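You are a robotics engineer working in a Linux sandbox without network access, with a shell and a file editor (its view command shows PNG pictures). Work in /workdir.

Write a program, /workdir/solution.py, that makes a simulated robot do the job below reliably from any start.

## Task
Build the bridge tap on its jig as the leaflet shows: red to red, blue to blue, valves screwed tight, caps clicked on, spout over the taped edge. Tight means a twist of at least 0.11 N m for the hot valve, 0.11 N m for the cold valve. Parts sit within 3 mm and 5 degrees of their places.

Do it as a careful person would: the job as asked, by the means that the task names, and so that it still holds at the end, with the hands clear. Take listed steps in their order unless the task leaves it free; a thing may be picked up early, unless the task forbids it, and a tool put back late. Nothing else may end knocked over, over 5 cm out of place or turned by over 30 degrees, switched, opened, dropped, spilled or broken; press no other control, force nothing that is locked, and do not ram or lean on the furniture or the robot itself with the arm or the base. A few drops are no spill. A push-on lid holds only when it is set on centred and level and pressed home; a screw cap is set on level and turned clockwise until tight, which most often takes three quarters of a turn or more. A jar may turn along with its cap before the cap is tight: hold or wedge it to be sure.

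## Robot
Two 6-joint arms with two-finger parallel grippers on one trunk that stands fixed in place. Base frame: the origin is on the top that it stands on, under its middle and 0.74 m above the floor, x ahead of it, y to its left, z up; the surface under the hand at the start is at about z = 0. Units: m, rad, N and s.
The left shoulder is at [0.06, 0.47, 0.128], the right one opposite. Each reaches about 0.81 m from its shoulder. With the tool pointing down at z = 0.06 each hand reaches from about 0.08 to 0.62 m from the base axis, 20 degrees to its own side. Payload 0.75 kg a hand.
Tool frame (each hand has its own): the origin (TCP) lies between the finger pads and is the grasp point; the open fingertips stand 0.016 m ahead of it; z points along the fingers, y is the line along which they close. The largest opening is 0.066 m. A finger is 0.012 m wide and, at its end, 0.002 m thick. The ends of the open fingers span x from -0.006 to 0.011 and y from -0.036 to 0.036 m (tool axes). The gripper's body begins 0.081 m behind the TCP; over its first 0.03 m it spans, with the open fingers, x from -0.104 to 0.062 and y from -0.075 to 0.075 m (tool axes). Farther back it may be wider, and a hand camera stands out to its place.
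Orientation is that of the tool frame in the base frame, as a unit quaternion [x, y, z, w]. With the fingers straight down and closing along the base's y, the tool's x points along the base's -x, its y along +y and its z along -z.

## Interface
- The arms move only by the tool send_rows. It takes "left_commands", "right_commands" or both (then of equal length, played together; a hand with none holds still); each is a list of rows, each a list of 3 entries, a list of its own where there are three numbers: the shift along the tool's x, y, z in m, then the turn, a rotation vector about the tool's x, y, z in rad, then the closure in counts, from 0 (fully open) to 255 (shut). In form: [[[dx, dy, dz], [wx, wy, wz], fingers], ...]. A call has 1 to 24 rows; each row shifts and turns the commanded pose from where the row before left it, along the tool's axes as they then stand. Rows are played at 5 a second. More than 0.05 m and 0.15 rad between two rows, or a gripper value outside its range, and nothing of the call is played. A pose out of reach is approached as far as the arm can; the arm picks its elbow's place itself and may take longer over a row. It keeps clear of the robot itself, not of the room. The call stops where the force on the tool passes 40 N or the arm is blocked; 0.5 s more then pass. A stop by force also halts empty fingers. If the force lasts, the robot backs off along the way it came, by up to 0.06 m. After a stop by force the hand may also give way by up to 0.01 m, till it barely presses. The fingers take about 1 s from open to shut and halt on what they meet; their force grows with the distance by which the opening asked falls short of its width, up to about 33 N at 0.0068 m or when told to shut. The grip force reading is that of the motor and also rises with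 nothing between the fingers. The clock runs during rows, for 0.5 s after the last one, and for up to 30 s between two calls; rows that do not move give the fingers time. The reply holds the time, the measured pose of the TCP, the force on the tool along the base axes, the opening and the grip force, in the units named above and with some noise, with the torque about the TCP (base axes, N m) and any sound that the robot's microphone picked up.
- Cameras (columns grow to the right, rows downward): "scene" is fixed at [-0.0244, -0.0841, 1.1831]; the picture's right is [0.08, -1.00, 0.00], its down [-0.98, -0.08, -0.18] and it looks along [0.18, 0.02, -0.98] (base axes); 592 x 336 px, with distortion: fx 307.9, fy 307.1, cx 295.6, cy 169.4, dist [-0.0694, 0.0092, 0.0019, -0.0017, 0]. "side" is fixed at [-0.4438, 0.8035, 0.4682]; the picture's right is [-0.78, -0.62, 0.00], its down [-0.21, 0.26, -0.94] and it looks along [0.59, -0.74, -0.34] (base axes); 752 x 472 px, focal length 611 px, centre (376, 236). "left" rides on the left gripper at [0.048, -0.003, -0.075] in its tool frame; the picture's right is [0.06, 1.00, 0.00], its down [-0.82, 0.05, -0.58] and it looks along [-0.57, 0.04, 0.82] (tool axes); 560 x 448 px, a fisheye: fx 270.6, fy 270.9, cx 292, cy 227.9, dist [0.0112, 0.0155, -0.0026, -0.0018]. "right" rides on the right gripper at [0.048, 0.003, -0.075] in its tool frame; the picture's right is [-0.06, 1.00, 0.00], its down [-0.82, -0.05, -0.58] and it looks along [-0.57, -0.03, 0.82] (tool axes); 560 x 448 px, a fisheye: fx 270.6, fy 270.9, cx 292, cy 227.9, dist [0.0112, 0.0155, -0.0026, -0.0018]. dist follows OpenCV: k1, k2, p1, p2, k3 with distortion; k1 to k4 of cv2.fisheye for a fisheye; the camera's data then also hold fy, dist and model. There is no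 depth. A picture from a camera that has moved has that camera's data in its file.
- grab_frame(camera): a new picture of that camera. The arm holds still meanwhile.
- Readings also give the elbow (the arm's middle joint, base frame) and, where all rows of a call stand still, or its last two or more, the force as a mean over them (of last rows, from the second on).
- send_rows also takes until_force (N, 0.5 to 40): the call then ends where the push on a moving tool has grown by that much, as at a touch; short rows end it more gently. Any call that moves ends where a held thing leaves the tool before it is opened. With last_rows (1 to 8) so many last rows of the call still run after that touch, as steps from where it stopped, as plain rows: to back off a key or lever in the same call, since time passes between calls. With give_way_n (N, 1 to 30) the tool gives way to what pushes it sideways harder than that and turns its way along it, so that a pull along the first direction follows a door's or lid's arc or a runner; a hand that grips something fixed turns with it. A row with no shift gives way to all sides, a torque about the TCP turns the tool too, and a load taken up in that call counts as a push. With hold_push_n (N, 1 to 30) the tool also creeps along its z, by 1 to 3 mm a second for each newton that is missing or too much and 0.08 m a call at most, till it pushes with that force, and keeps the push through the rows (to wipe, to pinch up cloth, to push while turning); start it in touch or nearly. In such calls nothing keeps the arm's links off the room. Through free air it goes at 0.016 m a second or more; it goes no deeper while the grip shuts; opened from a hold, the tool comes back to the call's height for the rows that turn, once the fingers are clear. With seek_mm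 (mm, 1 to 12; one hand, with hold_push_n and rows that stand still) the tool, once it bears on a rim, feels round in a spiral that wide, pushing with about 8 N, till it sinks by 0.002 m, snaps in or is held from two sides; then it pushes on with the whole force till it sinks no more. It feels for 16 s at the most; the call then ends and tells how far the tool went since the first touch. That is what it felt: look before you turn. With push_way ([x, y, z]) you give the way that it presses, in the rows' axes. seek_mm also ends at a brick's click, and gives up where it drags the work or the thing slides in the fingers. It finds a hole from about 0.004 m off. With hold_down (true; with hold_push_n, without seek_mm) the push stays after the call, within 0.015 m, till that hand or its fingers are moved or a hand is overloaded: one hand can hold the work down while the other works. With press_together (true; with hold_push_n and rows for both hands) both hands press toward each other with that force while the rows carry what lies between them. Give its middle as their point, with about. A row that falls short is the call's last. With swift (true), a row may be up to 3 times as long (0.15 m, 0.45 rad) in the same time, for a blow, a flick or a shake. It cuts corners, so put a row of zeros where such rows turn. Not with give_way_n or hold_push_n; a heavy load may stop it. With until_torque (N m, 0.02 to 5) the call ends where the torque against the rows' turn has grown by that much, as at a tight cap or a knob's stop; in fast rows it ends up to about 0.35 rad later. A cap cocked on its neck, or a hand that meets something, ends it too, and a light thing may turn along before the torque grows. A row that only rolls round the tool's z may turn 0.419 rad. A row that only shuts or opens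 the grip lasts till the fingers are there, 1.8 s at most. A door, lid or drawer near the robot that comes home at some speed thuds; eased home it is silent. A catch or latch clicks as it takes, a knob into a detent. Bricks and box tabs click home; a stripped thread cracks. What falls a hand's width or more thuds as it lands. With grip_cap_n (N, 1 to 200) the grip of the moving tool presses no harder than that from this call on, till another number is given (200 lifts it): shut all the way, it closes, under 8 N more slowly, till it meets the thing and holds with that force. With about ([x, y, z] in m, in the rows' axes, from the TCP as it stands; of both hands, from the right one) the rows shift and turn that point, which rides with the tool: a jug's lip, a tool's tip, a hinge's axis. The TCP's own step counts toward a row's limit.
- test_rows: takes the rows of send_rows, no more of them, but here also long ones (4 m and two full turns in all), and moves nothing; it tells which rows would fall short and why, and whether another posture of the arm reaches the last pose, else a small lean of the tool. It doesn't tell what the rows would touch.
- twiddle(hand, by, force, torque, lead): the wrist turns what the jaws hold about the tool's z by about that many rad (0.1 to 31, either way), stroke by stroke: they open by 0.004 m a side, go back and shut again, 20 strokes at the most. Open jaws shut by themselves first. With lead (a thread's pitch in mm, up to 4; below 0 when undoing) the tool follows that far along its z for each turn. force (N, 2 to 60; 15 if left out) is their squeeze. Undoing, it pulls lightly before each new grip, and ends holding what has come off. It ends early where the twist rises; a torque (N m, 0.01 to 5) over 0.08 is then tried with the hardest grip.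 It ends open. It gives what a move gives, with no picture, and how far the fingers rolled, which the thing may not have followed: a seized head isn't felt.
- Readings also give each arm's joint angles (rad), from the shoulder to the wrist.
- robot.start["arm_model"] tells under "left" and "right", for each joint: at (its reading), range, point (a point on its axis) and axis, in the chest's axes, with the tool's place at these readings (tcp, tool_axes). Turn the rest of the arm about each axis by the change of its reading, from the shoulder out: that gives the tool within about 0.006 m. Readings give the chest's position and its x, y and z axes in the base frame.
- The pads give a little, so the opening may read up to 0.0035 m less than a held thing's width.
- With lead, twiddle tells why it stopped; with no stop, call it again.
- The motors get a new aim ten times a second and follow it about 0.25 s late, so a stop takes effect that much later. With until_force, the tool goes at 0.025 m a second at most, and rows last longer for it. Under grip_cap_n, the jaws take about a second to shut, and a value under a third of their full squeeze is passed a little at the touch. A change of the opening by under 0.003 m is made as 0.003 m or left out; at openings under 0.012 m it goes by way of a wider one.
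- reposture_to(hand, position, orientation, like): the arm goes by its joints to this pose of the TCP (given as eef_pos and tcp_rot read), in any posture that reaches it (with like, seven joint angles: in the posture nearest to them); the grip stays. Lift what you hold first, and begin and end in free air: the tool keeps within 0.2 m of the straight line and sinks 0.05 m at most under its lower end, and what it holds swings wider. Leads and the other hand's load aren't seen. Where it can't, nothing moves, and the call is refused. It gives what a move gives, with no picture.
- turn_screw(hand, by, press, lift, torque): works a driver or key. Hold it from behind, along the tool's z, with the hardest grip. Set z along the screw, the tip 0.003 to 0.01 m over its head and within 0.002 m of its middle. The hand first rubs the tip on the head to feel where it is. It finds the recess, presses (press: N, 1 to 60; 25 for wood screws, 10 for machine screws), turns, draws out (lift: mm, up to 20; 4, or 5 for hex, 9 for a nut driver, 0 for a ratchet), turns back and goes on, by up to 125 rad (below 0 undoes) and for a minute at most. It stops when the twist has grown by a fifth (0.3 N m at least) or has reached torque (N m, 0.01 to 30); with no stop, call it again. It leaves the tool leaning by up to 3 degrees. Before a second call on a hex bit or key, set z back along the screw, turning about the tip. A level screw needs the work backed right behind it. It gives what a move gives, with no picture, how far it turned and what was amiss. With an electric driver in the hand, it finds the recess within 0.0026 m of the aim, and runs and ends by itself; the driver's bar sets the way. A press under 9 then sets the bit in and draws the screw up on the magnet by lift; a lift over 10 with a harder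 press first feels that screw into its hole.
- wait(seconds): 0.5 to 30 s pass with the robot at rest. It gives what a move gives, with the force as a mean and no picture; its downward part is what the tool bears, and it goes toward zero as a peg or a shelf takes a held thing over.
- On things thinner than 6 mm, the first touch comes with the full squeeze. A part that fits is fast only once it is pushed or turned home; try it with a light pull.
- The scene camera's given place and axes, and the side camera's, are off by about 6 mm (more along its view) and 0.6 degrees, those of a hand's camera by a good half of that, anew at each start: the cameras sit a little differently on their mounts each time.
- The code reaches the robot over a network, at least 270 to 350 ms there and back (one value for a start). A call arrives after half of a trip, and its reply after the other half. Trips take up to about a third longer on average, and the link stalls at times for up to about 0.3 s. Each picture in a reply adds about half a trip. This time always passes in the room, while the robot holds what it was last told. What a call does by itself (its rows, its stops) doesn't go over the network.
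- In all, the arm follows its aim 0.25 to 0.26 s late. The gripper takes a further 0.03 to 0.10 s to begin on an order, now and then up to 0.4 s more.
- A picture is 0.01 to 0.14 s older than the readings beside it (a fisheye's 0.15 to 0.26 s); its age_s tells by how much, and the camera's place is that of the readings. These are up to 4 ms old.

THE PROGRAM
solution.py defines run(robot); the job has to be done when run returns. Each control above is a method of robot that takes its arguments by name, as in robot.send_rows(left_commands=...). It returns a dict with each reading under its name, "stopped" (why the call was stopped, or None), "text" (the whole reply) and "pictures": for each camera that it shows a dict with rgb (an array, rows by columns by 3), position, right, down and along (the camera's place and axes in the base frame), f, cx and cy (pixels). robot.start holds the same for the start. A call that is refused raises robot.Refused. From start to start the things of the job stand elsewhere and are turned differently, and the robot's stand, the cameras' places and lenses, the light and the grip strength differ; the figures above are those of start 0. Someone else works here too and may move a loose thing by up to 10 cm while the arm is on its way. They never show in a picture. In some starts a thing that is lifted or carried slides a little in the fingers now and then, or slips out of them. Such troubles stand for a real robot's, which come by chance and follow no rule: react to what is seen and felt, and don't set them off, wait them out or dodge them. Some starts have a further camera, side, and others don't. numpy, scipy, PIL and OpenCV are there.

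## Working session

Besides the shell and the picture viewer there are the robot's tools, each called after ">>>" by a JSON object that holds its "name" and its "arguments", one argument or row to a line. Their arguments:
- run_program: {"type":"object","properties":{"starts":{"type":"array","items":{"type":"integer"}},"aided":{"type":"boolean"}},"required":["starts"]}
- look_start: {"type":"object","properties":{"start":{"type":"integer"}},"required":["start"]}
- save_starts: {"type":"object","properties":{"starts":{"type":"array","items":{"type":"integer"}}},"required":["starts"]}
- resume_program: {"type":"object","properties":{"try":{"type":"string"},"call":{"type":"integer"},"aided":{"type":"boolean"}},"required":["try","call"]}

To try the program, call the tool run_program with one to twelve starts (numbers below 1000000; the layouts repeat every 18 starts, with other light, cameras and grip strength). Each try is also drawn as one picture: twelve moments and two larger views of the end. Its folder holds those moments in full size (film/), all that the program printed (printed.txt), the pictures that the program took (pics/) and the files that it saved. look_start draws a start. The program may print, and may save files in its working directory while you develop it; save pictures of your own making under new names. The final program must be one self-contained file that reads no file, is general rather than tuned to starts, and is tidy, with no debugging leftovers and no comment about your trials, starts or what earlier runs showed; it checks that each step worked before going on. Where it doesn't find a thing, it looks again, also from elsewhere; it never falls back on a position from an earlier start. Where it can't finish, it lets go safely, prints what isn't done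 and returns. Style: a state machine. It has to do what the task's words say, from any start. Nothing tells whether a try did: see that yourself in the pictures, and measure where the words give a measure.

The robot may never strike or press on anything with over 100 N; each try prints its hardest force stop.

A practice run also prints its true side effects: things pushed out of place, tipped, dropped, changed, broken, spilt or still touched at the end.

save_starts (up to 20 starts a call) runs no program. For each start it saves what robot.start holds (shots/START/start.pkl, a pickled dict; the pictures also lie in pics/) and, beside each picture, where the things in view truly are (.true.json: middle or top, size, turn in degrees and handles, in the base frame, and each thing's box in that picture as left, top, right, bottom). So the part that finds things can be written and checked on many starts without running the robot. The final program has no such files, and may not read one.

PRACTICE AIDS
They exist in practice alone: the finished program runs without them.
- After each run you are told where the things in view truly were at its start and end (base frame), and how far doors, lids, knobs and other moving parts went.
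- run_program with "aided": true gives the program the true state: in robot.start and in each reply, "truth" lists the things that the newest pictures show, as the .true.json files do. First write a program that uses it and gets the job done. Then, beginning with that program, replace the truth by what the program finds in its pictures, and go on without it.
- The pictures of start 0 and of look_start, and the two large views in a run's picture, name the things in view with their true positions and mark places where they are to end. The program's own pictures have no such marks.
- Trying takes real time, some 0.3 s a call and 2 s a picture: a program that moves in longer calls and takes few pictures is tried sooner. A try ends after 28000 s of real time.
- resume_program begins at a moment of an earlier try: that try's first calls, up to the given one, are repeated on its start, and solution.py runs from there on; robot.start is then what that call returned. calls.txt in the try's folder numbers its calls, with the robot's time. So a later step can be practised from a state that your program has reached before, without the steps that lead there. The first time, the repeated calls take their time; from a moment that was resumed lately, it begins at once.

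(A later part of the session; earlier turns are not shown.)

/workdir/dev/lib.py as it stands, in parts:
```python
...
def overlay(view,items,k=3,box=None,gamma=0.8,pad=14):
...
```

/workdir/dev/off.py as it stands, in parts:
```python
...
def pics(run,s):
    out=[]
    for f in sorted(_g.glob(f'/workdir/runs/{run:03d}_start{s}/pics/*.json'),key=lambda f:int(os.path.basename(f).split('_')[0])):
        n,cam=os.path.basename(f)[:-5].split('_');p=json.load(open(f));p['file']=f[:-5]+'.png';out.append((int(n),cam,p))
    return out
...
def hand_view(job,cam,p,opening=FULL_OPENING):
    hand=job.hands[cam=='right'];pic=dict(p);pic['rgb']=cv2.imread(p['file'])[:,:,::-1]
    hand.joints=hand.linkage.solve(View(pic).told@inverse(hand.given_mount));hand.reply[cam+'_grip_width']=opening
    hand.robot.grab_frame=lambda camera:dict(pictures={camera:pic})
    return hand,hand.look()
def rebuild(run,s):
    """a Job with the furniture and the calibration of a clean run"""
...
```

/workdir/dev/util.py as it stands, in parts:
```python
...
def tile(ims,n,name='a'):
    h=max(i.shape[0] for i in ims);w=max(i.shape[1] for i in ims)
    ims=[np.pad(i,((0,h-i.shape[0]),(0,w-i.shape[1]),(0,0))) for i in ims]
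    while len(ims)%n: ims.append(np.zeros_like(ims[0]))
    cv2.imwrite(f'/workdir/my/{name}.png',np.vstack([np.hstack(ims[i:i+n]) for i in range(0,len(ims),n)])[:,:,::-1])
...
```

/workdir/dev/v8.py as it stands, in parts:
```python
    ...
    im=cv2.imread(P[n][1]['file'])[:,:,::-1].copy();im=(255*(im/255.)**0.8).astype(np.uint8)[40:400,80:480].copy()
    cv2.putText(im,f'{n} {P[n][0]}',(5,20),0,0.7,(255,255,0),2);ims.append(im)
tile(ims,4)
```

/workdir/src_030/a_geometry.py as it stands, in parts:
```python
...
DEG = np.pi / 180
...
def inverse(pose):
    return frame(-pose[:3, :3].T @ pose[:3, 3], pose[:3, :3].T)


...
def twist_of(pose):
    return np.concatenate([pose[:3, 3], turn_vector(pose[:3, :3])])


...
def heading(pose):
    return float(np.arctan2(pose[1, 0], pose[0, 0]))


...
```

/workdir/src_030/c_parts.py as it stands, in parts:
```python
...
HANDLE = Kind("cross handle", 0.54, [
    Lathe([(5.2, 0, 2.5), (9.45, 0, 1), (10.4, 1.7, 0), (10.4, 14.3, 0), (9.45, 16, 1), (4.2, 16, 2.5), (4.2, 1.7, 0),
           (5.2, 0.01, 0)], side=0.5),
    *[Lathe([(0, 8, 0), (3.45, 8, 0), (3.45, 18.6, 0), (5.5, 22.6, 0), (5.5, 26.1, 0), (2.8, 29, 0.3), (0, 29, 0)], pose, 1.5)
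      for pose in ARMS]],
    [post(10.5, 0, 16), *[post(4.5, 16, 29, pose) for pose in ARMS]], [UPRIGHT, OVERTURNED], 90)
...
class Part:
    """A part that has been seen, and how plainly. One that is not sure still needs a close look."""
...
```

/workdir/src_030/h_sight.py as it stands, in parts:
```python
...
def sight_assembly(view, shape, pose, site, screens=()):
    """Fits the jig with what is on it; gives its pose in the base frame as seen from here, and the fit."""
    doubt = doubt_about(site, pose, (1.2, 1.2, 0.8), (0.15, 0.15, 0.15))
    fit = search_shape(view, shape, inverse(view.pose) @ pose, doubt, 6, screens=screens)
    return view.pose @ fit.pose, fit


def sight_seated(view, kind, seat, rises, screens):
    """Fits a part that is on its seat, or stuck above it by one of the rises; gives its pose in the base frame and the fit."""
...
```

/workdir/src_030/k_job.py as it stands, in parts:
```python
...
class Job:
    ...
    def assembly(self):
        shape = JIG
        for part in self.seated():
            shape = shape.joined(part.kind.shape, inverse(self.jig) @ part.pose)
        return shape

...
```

View /workdir/my/a.png

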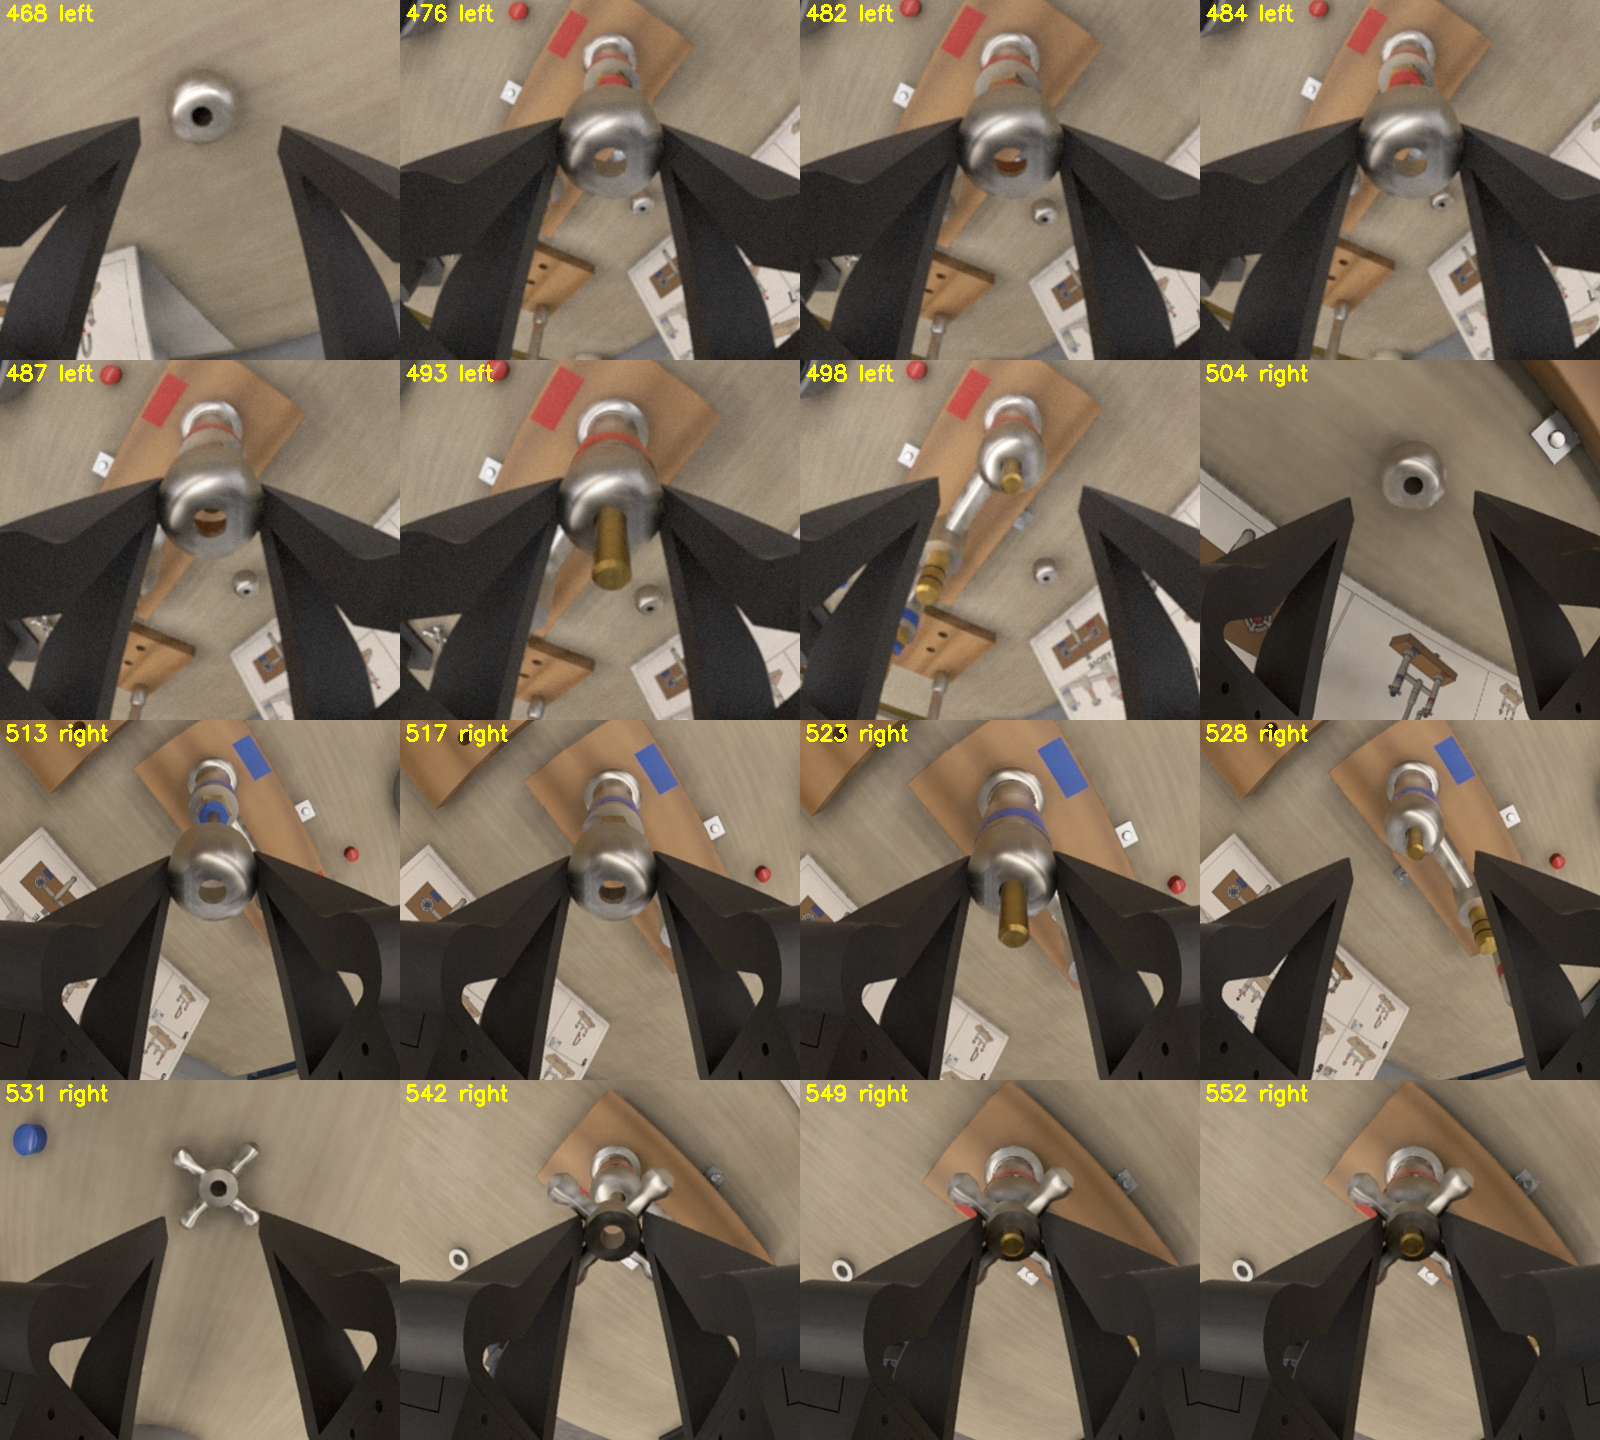

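```bash
cd /workdir/dev && cat > v9.py <<'EOF'
from off import *
import sys
run,s=int(sys.argv[1]),int(sys.argv[2]);job,P=rebuild(run,s);end=int(sys.argv[3])
steps=job.steps;step=steps[7+end]
for st in steps[:7]:
    st.done=True;st.part=Part(st.kind,job.jig@st.seat)
ims=[]
for a in sys.argv[4:]:
    n,o=a.split(':');n=int(n)
    hand,v=hand_view(job,*P[n],float(o)/1e3)
    seat=job.jig@step.seat;A=job.assembly()
    jig,fit=sight_assembly(v,A,job.jig,seat,[(HANDLE.shape,inverse(v.pose)@seat)])
    there=jig@inverse(job.jig)@seat
    pose,f=sight_seated(v,HANDLE,there,[0],[(A,fit.pose)])
    t=twist_of(inverse(there)@pose);print(n,'asm %.2f'%fit.score,'score %.2f'%f.score,f.count,np.round(t[:3]*1e3,1),np.round(t[3:]/DEG,1))
    im=overlay(v,[(HANDLE.shape,f.pose,v.screens)],3,pad=10);cv2.putText(im,str(n),(5,20),0,0.7,(255,255,0),2);ims.append(im)
print('jig yaw',heading(job.jig)/DEG)
tile(ims,4)
EOF
OMP_NUM_THREADS=1 python3 v9.py 30 127 0 552:20 557:42 575:20 585:42 598:14 605:36 630:36 652:28 666:46 683:22 688:22 695:66
```

```text
Traceback (most recent call last):
  File "/workdir/dev/v9.py", line 3, in <module>
    run,s=int(sys.argv[1]),int(sys.argv[2]);job,P=rebuild(run,s);end=int(sys.argv[3])
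                                                  ~~~~~~~^^^^^^^
  File "/workdir/dev/off.py", line 21, in rebuild
    f=f'/workdir/dev/cal_{run}_{s}.pkl';job=Job(StartOnly(s));L=pics(run,s)
                                                ~~~~~~~~~^^^
  File "/workdir/dev/off.py", line 13, in __init__
    def __init__(s,n): s.start=pickle.load(open(f'/workdir/shots/{n}/start.pkl','rb'))
                                           ~~~~^^^^^^^^^^^^^^^^^^^^^^^^^^^^^^^^^^^^^^
FileNotFoundError: [Errno 2] No such file or directory: '/workdir/shots/127/start.pkl'
```

View /workdir/my/a.png

```text
The path /workdir/my/a.png does not exist. Please provide a valid path.
```

>>> {"name": "save_starts", "arguments": {
  "starts": [127,137]
}}

```text
shots/127: start.pkl, pics/000_scene.true.json, pics/000_right.true.json, pics/000_left.true.json, pics/000_side.true.json
shots/137: start.pkl, pics/000_scene.true.json, pics/000_right.true.json, pics/000_left.true.json, pics/000_side.true.json
```

```bash
cd /workdir/dev && OMP_NUM_THREADS=1 python3 v9.py 30 127 0 552:20 557:42 575:20 585:42 598:14 605:36 630:36 652:28 666:46 683:22 688:22 695:66
```

```text
552 asm 0.59 score 0.62 118 [-0.2 -0.4  0.3] [0.2 0.1 0.2]
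557 asm 0.59 score 0.62 169 [ 0.3 -0.3  0.5] [-0.3  0.2  0.5]
575 asm 0.60 score 0.00 0 [0. 0. 0.] [-0.  0. -0.]
585 asm 0.64 score 0.00 0 [ 0.  0. -0.] [-0.  0. -0.]
598 asm 0.58 score 0.45 178 [-0.  -0.3  0.3] [-1.  -0.2  7.5]
605 asm 0.39 score 0.41 166 [0.2 0.1 0.2] [-0.   0.9  7.6]
630 asm 0.50 score 0.00 0 [-0.  0. -0.] [ 0. -0.  0.]
652 asm 0.60 score 0.72 22 [-0.2  0.1  0.3] [-0.1 -0.3  9.8]
666 asm 0.58 score 0.56 102 [-0.4  0.2  0.3] [-0.2 -0.3  8.2]
683 asm 0.49 score 0.54 133 [-0.3 -0.1  0.6] [ 0.3 -0.6  7.6]
688 asm 0.44 score 0.63 118 [-0.4 -0.   0.6] [ 0.3 -0.1  7.6]
695 asm 0.47 score 0.27 174 [ 0.  -0.  -0.6] [ 0.  -0.2  8.7]
jig yaw -0.40697671790802753
```

View /workdir/my/a.png

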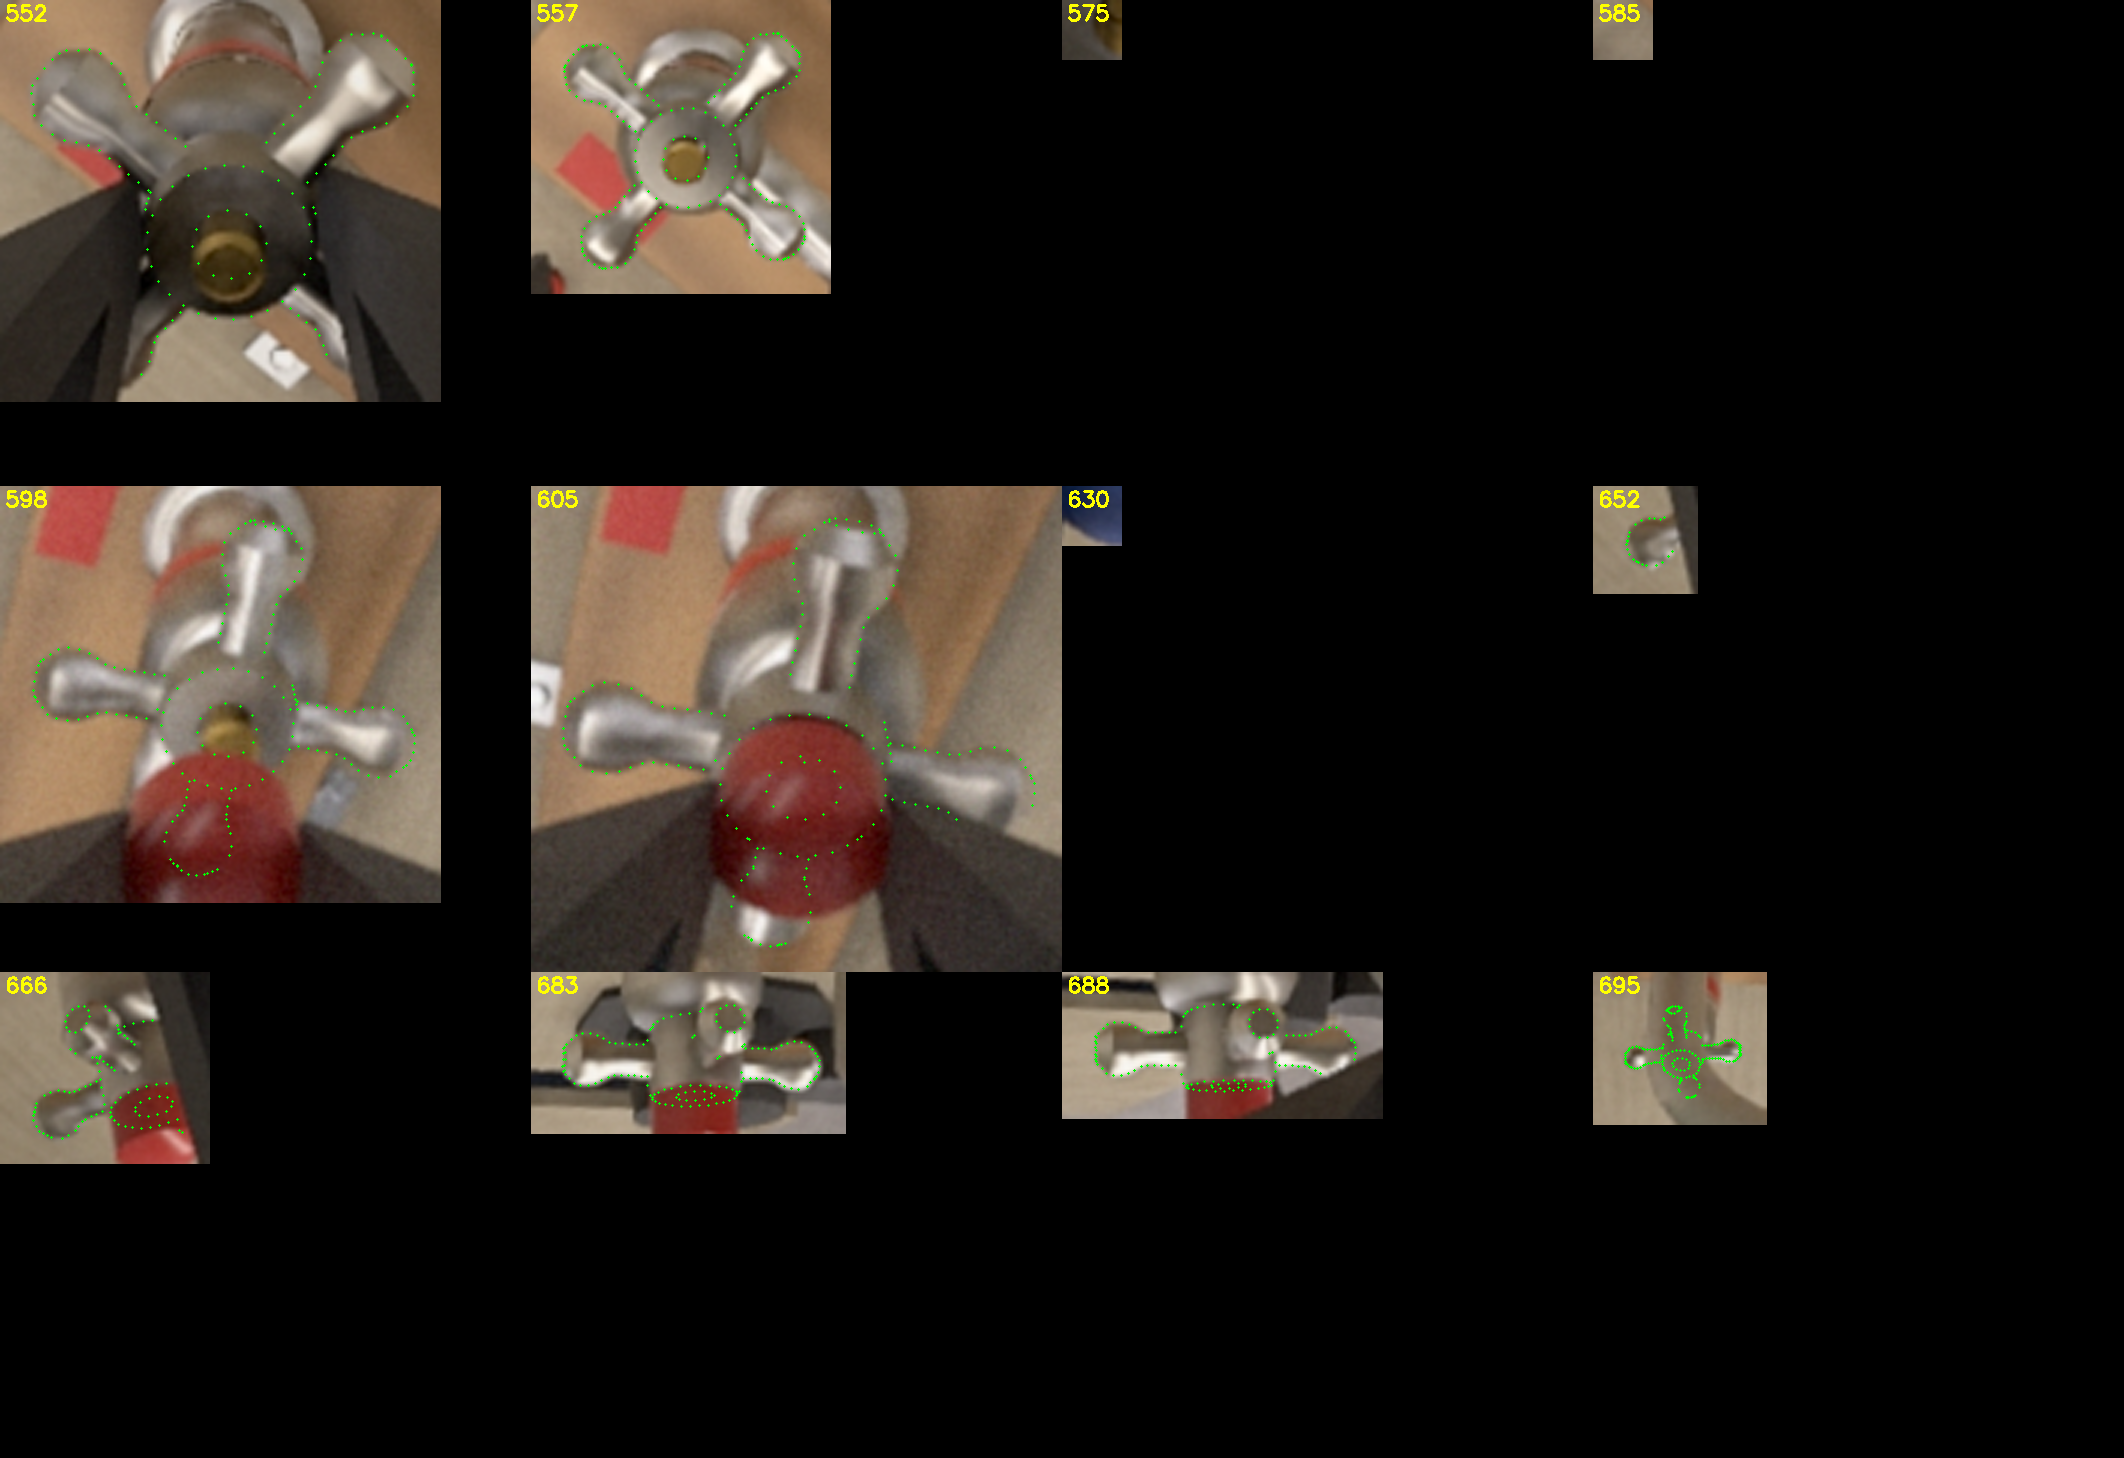

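```bash
cd /workdir/dev && sed -n 498,546p ../runs/030_start127/calls.txt | tr '\n' ';'; cat > v10.py <<'EOF'
from off import *
import sys
run,s=int(sys.argv[1]),int(sys.argv[2]);P={n:(c,p) for n,c,p in pics(run,s)}
ims=[]
for n in map(int,sys.argv[3:]):
    im=cv2.imread(P[n][1]['file'])[:,:,::-1].copy();im=(255*(im/255.)**0.8).astype(np.uint8).copy()
    cv2.putText(im,f'{n} {P[n][0]}',(5,20),0,0.7,(255,255,0),2);ims.append(im)
tile(ims,3)
EOF
OMP_NUM_THREADS=1 python3 v10.py 30 127 557 561 571 575 579 585 590 598 605; ls ../runs/030_start127/film; cat ../src/f_hand.py
```

```text
498 1144.8 s grab_frame;499 1146.2 s send_rows;500 1147.5 s send_rows;501 1149.3 s send_rows;502 1151.1 s send_rows;503 1151.5 s grab_frame;504 1153.5 s send_rows;505 1159.1 s send_rows;506 1164.1 s send_rows;507 1164.4 s grab_frame;508 1166.5 s send_rows;509 1168.6 s send_rows;510 1170.0 s send_rows;511 1171.5 s send_rows;512 1173.0 s send_rows;513 1174.4 s send_rows;514 1176.5 s send_rows;515 1180.4 s send_rows;516 1183.9 s send_rows;517 1184.2 s grab_frame;518 1187.5 s send_rows;519 1189.0 s send_rows;520 1191.1 s send_rows;521 1191.4 s grab_frame;522 1194.1 s send_rows;523 1195.7 s send_rows;524 1198.0 s send_rows;525 1198.4 s grab_frame;526 1199.9 s send_rows;527 1201.2 s send_rows;528 1202.8 s send_rows;529 1204.9 s send_rows;530 1205.2 s grab_frame;531 1212.2 s send_rows;532 1213.5 s send_rows;533 1218.0 s send_rows;534 1222.3 s send_rows;535 1222.6 s grab_frame;536 1224.5 s send_rows;537 1226.0 s send_rows;538 1227.5 s send_rows;539 1229.3 s send_rows;540 1230.7 s send_rows;541 1232.8 s send_rows;542 1237.2 s send_rows;543 1237.6 s grab_frame;544 1240.3 s send_rows;545 1241.8 s send_rows;546 1243.2 s send_rows;00_0s.png
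01_43s.png
02_101s.png
03_156s.png
04_223s.png
05_321s.png
06_499s.png
07_707s.png
08_879s.png
09_1029s.png
10_1270s.png
11_1431s.png


# ---------------------------------------------------------------- one hand: calibration, moving, looking

JOINT_PLAY = np.array([2.0, 21.0, 6.5, 1.8, 3.3, 1.3]) * 1e-3
JOINT_JERK = np.array([2.0, 3.5, 3.5, 2.0, 2.2, 2.5]) * 1e-3
JOINT_SETS = [[j for j in range(6) if bits >> j & 1] for bits in range(64)]
EASE = 0.6
ERROR_SPREAD = np.array([8, 8, 8, 60, 35, 40, 3, 3, 5, 5, 5, 5, 1.5, 1.5, 2, 4, 4, 1]) * 1e-3
JOINT_SWEEP = np.array([0.5, 0.5, 0.4, 0.2, 0.22, 0.15])
RAISE = np.array([0, 1.0, 0, 0, 0, 0])
TRAVEL_GAP = 0.022
STILL = [[0.0, 0.0, 0.0], [0.0, 0.0, 0.0]]


class Trouble(Exception):
    """A step did not go as planned."""


def way_length(stretches):
    return np.linalg.norm(np.diff(sum(stretches, []), axis=0) * JOINT_SWEEP, axis=1).sum()


class Hand:
    """An arm with its gripper and camera. Poses given to it and taken from it are true ones, in the base frame.

    The errors are six joint offsets, a twist of the camera on its mount and a twist of the arm's foot.
    The lead is how far each motor's aim lies ahead of its joint, within the play that friction leaves."""

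    def __init__(self, robot, side, room):
        self.robot, self.side, self.room = robot, side, room
        self.reply = {name: value for name, value in robot.start.items() if name != "pictures"}
        self.linkage = Linkage(robot.start["arm_model"][side], np.array(robot.start["chest position"]))
        self.joints = self.read_joints()
        self.given_mount = inverse(self.linkage.forward(self.joints)) @ View(robot.start["pictures"][side]).told
        self.errors = np.zeros(18)
        self.lead = np.zeros(6)
        self.closure = 0
        self.load = []
        self.sounds = []

    def read(self, name):
        return np.array(self.reply[f"{self.side}_{name}"], float)

    def read_joints(self):
        """The joint angles as read, refined by the finer reading of the tool's place."""
        joints = np.delete(self.read("joint angles"), 2)
        places = self.linkage.links(joints + np.vstack([np.zeros(6), 1e-6 * np.eye(6)]))[2]
        return joints + np.linalg.pinv((places[1:] - places[0]).T / 1e-6, rcond=0.1) @ (self.read("eef_pos") - places[0])

    def foot(self, errors):
        return frame(self.linkage.shoulder) @ nudge(errors[12:]) @ frame(-self.linkage.shoulder)

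    def pose_at(self, joints, errors=None):
        errors = self.errors if errors is None else errors
        return self.foot(errors) @ self.linkage.forward(joints + errors[:6])

    def camera_at(self, joints, errors):
        return self.pose_at(joints, errors) @ self.given_mount @ nudge(errors[6:12])

    def joints_for(self, pose):
        return self.linkage.solve(inverse(self.foot(self.errors)) @ pose) - self.errors[:6]

    @property
    def pose(self):
        return self.pose_at(self.joints)

    @property
    def mount(self):
        return self.given_mount @ nudge(self.errors[6:12])

    @property
    def opening(self):
        return float(self.read("grip_width"))

    def gaps(self, joints, opening, load=(), without=(), room=None):
        """How far the arm, the hand and its load stay from the room and from the upper arm, for rows of joint angles."""
        elbow, wrist, place, axes = self.linkage.links(joints + self.errors[:6])
        local = np.vstack([hand_balls(opening), *load])
        hand = local[:, :3] @ axes.transpose(0, 2, 1) + place[:, None]
        forearm = np.stack([elbow + share * (wrist - elbow) for share in np.linspace(0, 1, 7)], 1)
        upper = np.stack([elbow + share * (self.linkage.shoulder - elbow) for share in (0.2, 0.4, 0.6, 0.8)], 1)
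        own = np.linalg.norm(hand[:, :, None] - upper[:, None], axis=3).min(2) - local[:, 3] - 0.055
        centres = apply(self.foot(self.errors), np.concatenate([hand, forearm, upper[:, :2]], 1))
        radii = np.broadcast_to(np.r_[local[:, 3], np.full(9, 0.036)], centres.shape[:2])
        return np.minimum((room or self.room).gaps(np.dstack([centres, radii]), without), own.min(1))

    @property
    def play(self):
        return JOINT_PLAY * [1, min(0.1 + 2.4 * abs(wrist_reach(self.joints)), 1), 1, 1, 1, 1]

    def call(self, control, aim=None, **arguments):
        """Uses one of the robot's controls and takes in the readings; gives the reason of a stop, or None."""
        aim = self.joints + self.lead if aim is None else aim
        try:
            self.reply = getattr(self.robot, control)(**arguments)
        except self.robot.Refused as refusal:
            raise Trouble(f"the robot refused a call: {refusal}") from refusal
        self.sounds.append(str(self.reply.get("heard", "")))
        self.joints = self.read_joints()
        aim = self.joints if self.reply["stopped"] or "hold_push_n" in arguments else aim
        self.lead = np.clip(aim - self.joints, -self.play, self.play)
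        return self.reply["stopped"]

    def send(self, rows, aim=None, **options):
        return self.call("send_rows", aim, **{f"{self.side}_commands": [[*row, self.closure] for row in rows]}, **options)

    def follow(self, path, rest=1, **options):
        """Plays joint angles, one set a row, each motor aiming ahead by its play; then eases the aim off."""
        play, first = self.play, self.joints
        aims, lead, last = [self.joints + self.lead], self.lead, self.joints
        for joints in path:
            share = np.minimum(np.abs(joints - last) / (0.05 * play + 3e-4), 1) ** 2
            lead, last = lead + share * (np.sign(joints - last) * play - lead), joints
            aims.append(joints + lead)
        if rest:
            lead = np.clip(lead, -EASE * play, EASE * play)
            aims += [aims[-1]] * rest + [last + lead]
        steps = [aims[0]]
        for aim in aims[1:]:
            step = twist_of(inverse(self.linkage.forward(steps[-1])) @ self.linkage.forward(aim))
            count = int(max(length(step[:3]) / 0.044, length(step[3:]) / 0.14)) + 1
            steps += list(np.linspace(steps[-1], aim, count + 1)[1:])
        poses = [self.linkage.forward(aim) for aim in steps]
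        rows = [twist_of(inverse(a) @ b).reshape(2, 3).tolist() for a, b in zip(poses, poses[1:])]
        for chunk in np.array_split(np.arange(len(rows)), (len(rows) + 23) // 24):
            stop = self.send([rows[i] for i in chunk], steps[chunk[-1] + 1], **options)
            if stop:
                return stop
        self.lead = np.where((self.joints - first) * np.sign(last - first) > 2.5e-3, lead, self.lead)
        return None

    def line(self, start, goal, step):
        """Joint angles along a straight line of the tool."""
        way = twist_of(inverse(start) @ goal)
        count = int(max(length(way[:3]) / step, length(way[3:]) / min(5 * step, 0.12))) + 1
        return np.array([self.joints_for(start @ nudge(way * (i + 1) / count)) for i in range(count)])

    def glide(self, goal, step=0.02, **options):
        path = self.line(self.pose, goal, step)
        if joint_margin(path[-1]) < -0.06 or np.abs(np.diff(np.vstack([self.joints, path]), axis=0)).max() > 0.8:
            raise Trouble(f"the {self.side} arm cannot go straight to its goal")
        return self.follow(path, **options)

    def back_off(self, distance, way=None):
        """Draws back along the fingers, or another way, as far as the joints allow."""
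        way = -self.pose[:3, 2] if way is None else way
        goal = frame(distance * way) @ self.pose
        for _ in range(3):
            path = self.line(self.pose, goal, 0.012)
            jumps = np.abs(np.diff(np.vstack([self.joints, path]), axis=0)).max(1)
            path = path[np.cumsum((joint_margin(path) < -0.06) | (jumps > 0.8)) == 0]
            if not len(path) or self.follow(path) or (self.pose_at(path[-1]) - self.pose)[:3, 3] @ way < 0.006:
                break

    def leg(self, start, end, step):
        """Joint angles from start to end, so many that no part of the hand moves much more than the step."""
        travel = length((end - start) * JOINT_SWEEP)
        return np.linspace(start, end, int(travel / step) + 2)

    def route(self, goal, care):
        """Corners of a way to these joint angles that keeps clear of the room, the farther the more care, or None."""
        ends = np.array([self.joints, goal])
        end_gaps = self.gaps(ends, self.opening, self.load)

        def free(a, b):
            joints = self.leg(a, b, 0.012)
            away = np.linalg.norm((joints[:, None] - ends) * JOINT_SWEEP, axis=2)
            needed = np.minimum((np.minimum(end_gaps * care, end_gaps) - 1.5 * MM + 0.08 * care * away).min(1), TRAVEL_GAP * care)
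            return joint_margin(joints[1:-1]).min(initial=0) >= min(joint_margin(ends).min(), 0) and bool(
                (self.gaps(joints, self.opening, self.load) >= needed).all())

        def ways_out(end):
            pose = self.pose_at(end)
            lifted = [self.joints_for(shift(z=rise) @ pose) for rise in (0.04, 0.09, 0.16)]
            lifted += [self.joints_for(pose @ shift(z=-back)) for back in (0.04, 0.09)]
            firsts = [[]] + [[joints] for joints in lifted if joint_margin(joints) > 0 and free(end, joints)]
            raised = [first + [(first or [end])[0] - angle * RAISE] for first in firsts for angle in (0.15, 0.35, 0.6)]
            return firsts + [way for way in raised if joint_margin(way[-1]) > 0 and free(([end] + way)[-2], way[-1])]

        if free(*ends):
            return list(ends)
        outs, ins = ways_out(ends[0]), ways_out(ends[1])
        ways = [([ends[0], *out], [], [*into[::-1], ends[1]]) for out in outs for into in ins]
        chance = np.random.default_rng(len(ways))
        detours = [(out, [(out[-1] + into[0]) / 2 - 0.3 * RAISE + chance.normal(size=6) * [0.4, 0.4, 0.4, 0.5, 0.4, 1.0]], into)
                   for out, _, into in (ways[i] for i in chance.integers(len(ways), size=200))]
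        for out, via, into in sorted(ways, key=way_length) + sorted(detours, key=way_length):
            middle = [out[-1], *via, into[0]]
            if all(joint_margin(joints) > 0 for joints in via) and all(map(free, middle, middle[1:])):
                return out + via + into
        return None

    def way_to(self, goal):
        joints = self.joints_for(goal)
        cares = (1.0, 0.6, 0.35) if joint_margin(joints) > -0.03 else ()
        return next(filter(None, (self.route(joints, care) for care in cares)), None)

    def travel(self, goal, rest=1):
        """Goes to a pose on a free way, starting and ending gently."""
        corners = self.way_to(goal)
        if corners is None:
            raise Trouble(f"the {self.side} arm finds no free way")
        path = []
        for start, end in zip(corners, corners[1:]):
            shares = np.linspace(0, 1, len(self.leg(start, end, 0.036)) + 1)[1:]
            path += list(start + (shares - 0.09 * np.sin(2 * np.pi * shares))[:, None] * (end - start))
        stop = self.follow(path, rest)
        if stop or length(self.pose[:3, 3] - goal[:3, 3]) > 0.03:
            raise Trouble(f"the {self.side} arm did not arrive ({stop or 'it fell short'})")

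    def correction(self, goal, point, tolerance):
        """The joint changes that bring a point of the tool nearest to where the goal has it. A joint jerks as it
        breaks free, so only those move that do more good than harm. The tolerance is in mm and degrees."""
        weights = 1 / (np.array(tolerance)[[0, 0, 1, 2, 2, 3]] * ([MM] * 3 + [DEG] * 3))

        def miss(joints):
            pose = self.pose_at(joints)
            return weights * np.r_[apply(goal, point) - apply(pose, point), turn_vector(goal[:3, :3] @ pose[:3, :3].T)]

        error = miss(self.joints)
        slopes = np.stack([(error - miss(self.joints + 1e-6 * way)) / 1e-6 for way in np.eye(6)], 1)
        best, least = np.zeros(6), error @ error - 0.5
        for moved in JOINT_SETS[1:]:
            change = np.zeros(6)
            change[moved] = np.linalg.lstsq(slopes[:, moved], error, rcond=None)[0]
            cost = np.square(error - slopes @ change).sum() + np.square(slopes * JOINT_JERK)[:, moved].sum()
            if cost < least:
                best, least = change, cost
        return best

    def settle(self, goal, point, tolerance, tries=4):
        """Corrects what friction has left; gives what is still missing at that point of the tool."""
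        for _ in range(tries):
            change = self.correction(goal, point, tolerance)
            count = int(length(change * JOINT_SWEEP) / 0.005) + 1
            if not change.any() or self.follow(np.linspace(self.joints, self.joints + change, count + 1)[1:]):
                break
        return apply(goal, point) - apply(self.pose, point)

    def roll(self, angle, step, **options):
        """Turns the tool about its own axis, by a step a row."""
        count = int(np.ceil(abs(angle) / step - 1e-6))
        for chunk in np.array_split(np.arange(count), (count + 23) // 24) if count > 0 else ():
            stop = self.send([[[0.0, 0.0, 0.0], [0.0, 0.0, angle / count]]] * len(chunk), **options)
            if stop:
                return stop
        return None

    def press(self, force, **options):
        """Pushes straight down with a force; that leaves the shoulder's aim at the low end of its play."""
        self.send([STILL] * 7, hold_push_n=force, push_way=(-self.pose[2, :3]).tolist(), **options)
        self.lead = self.play * RAISE

    def relax(self):
        """Brings the motors' aims back to where the joints stand, so that the hand does not plunge when it lets go."""
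        step = inverse(self.linkage.forward(self.joints + self.lead)) @ self.linkage.forward(self.joints)
        self.send([twist_of(step).reshape(2, 3).tolist()], self.joints)

    def set_opening(self, width, **options):
        self.closure = int(np.clip(round(255 * (1 - width / FULL_OPENING)), 0, 255))
        return self.send([STILL], **options)

    def look(self):
        """A new picture of the hand's camera, with the fingers' roots blanked out."""
        view = View(self.robot.grab_frame(camera=self.side)["pictures"][self.side])
        view.joints, view.opening, view.pose = self.joints, self.opening, self.pose @ self.mount
        view.screens = [(finger_shape(self.opening + FINGER_SHADE), inverse(self.mount))]
        blank = np.zeros(view.usable.shape, np.uint8)
        for sign in (1, -1):
            corners = np.array([(x, sign * (y + self.opening / MM / 2), z) for x, z in FINGER_ROOT for y in (2, 17, 32, 50)])
            pixels = view.project(apply(inverse(self.mount), corners * MM))
            cv2.fillConvexPoly(blank, cv2.convexHull(np.rint(pixels).astype(np.int32)), 1)
        view.usable &= blank == 0
        return view


FINGER_SHADE = -0.4 * MM
FINGER_ROOT = [(21, -37), (28, -42), (31, -52), (25, -70), (-25, -48), (-25, -70)]
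```

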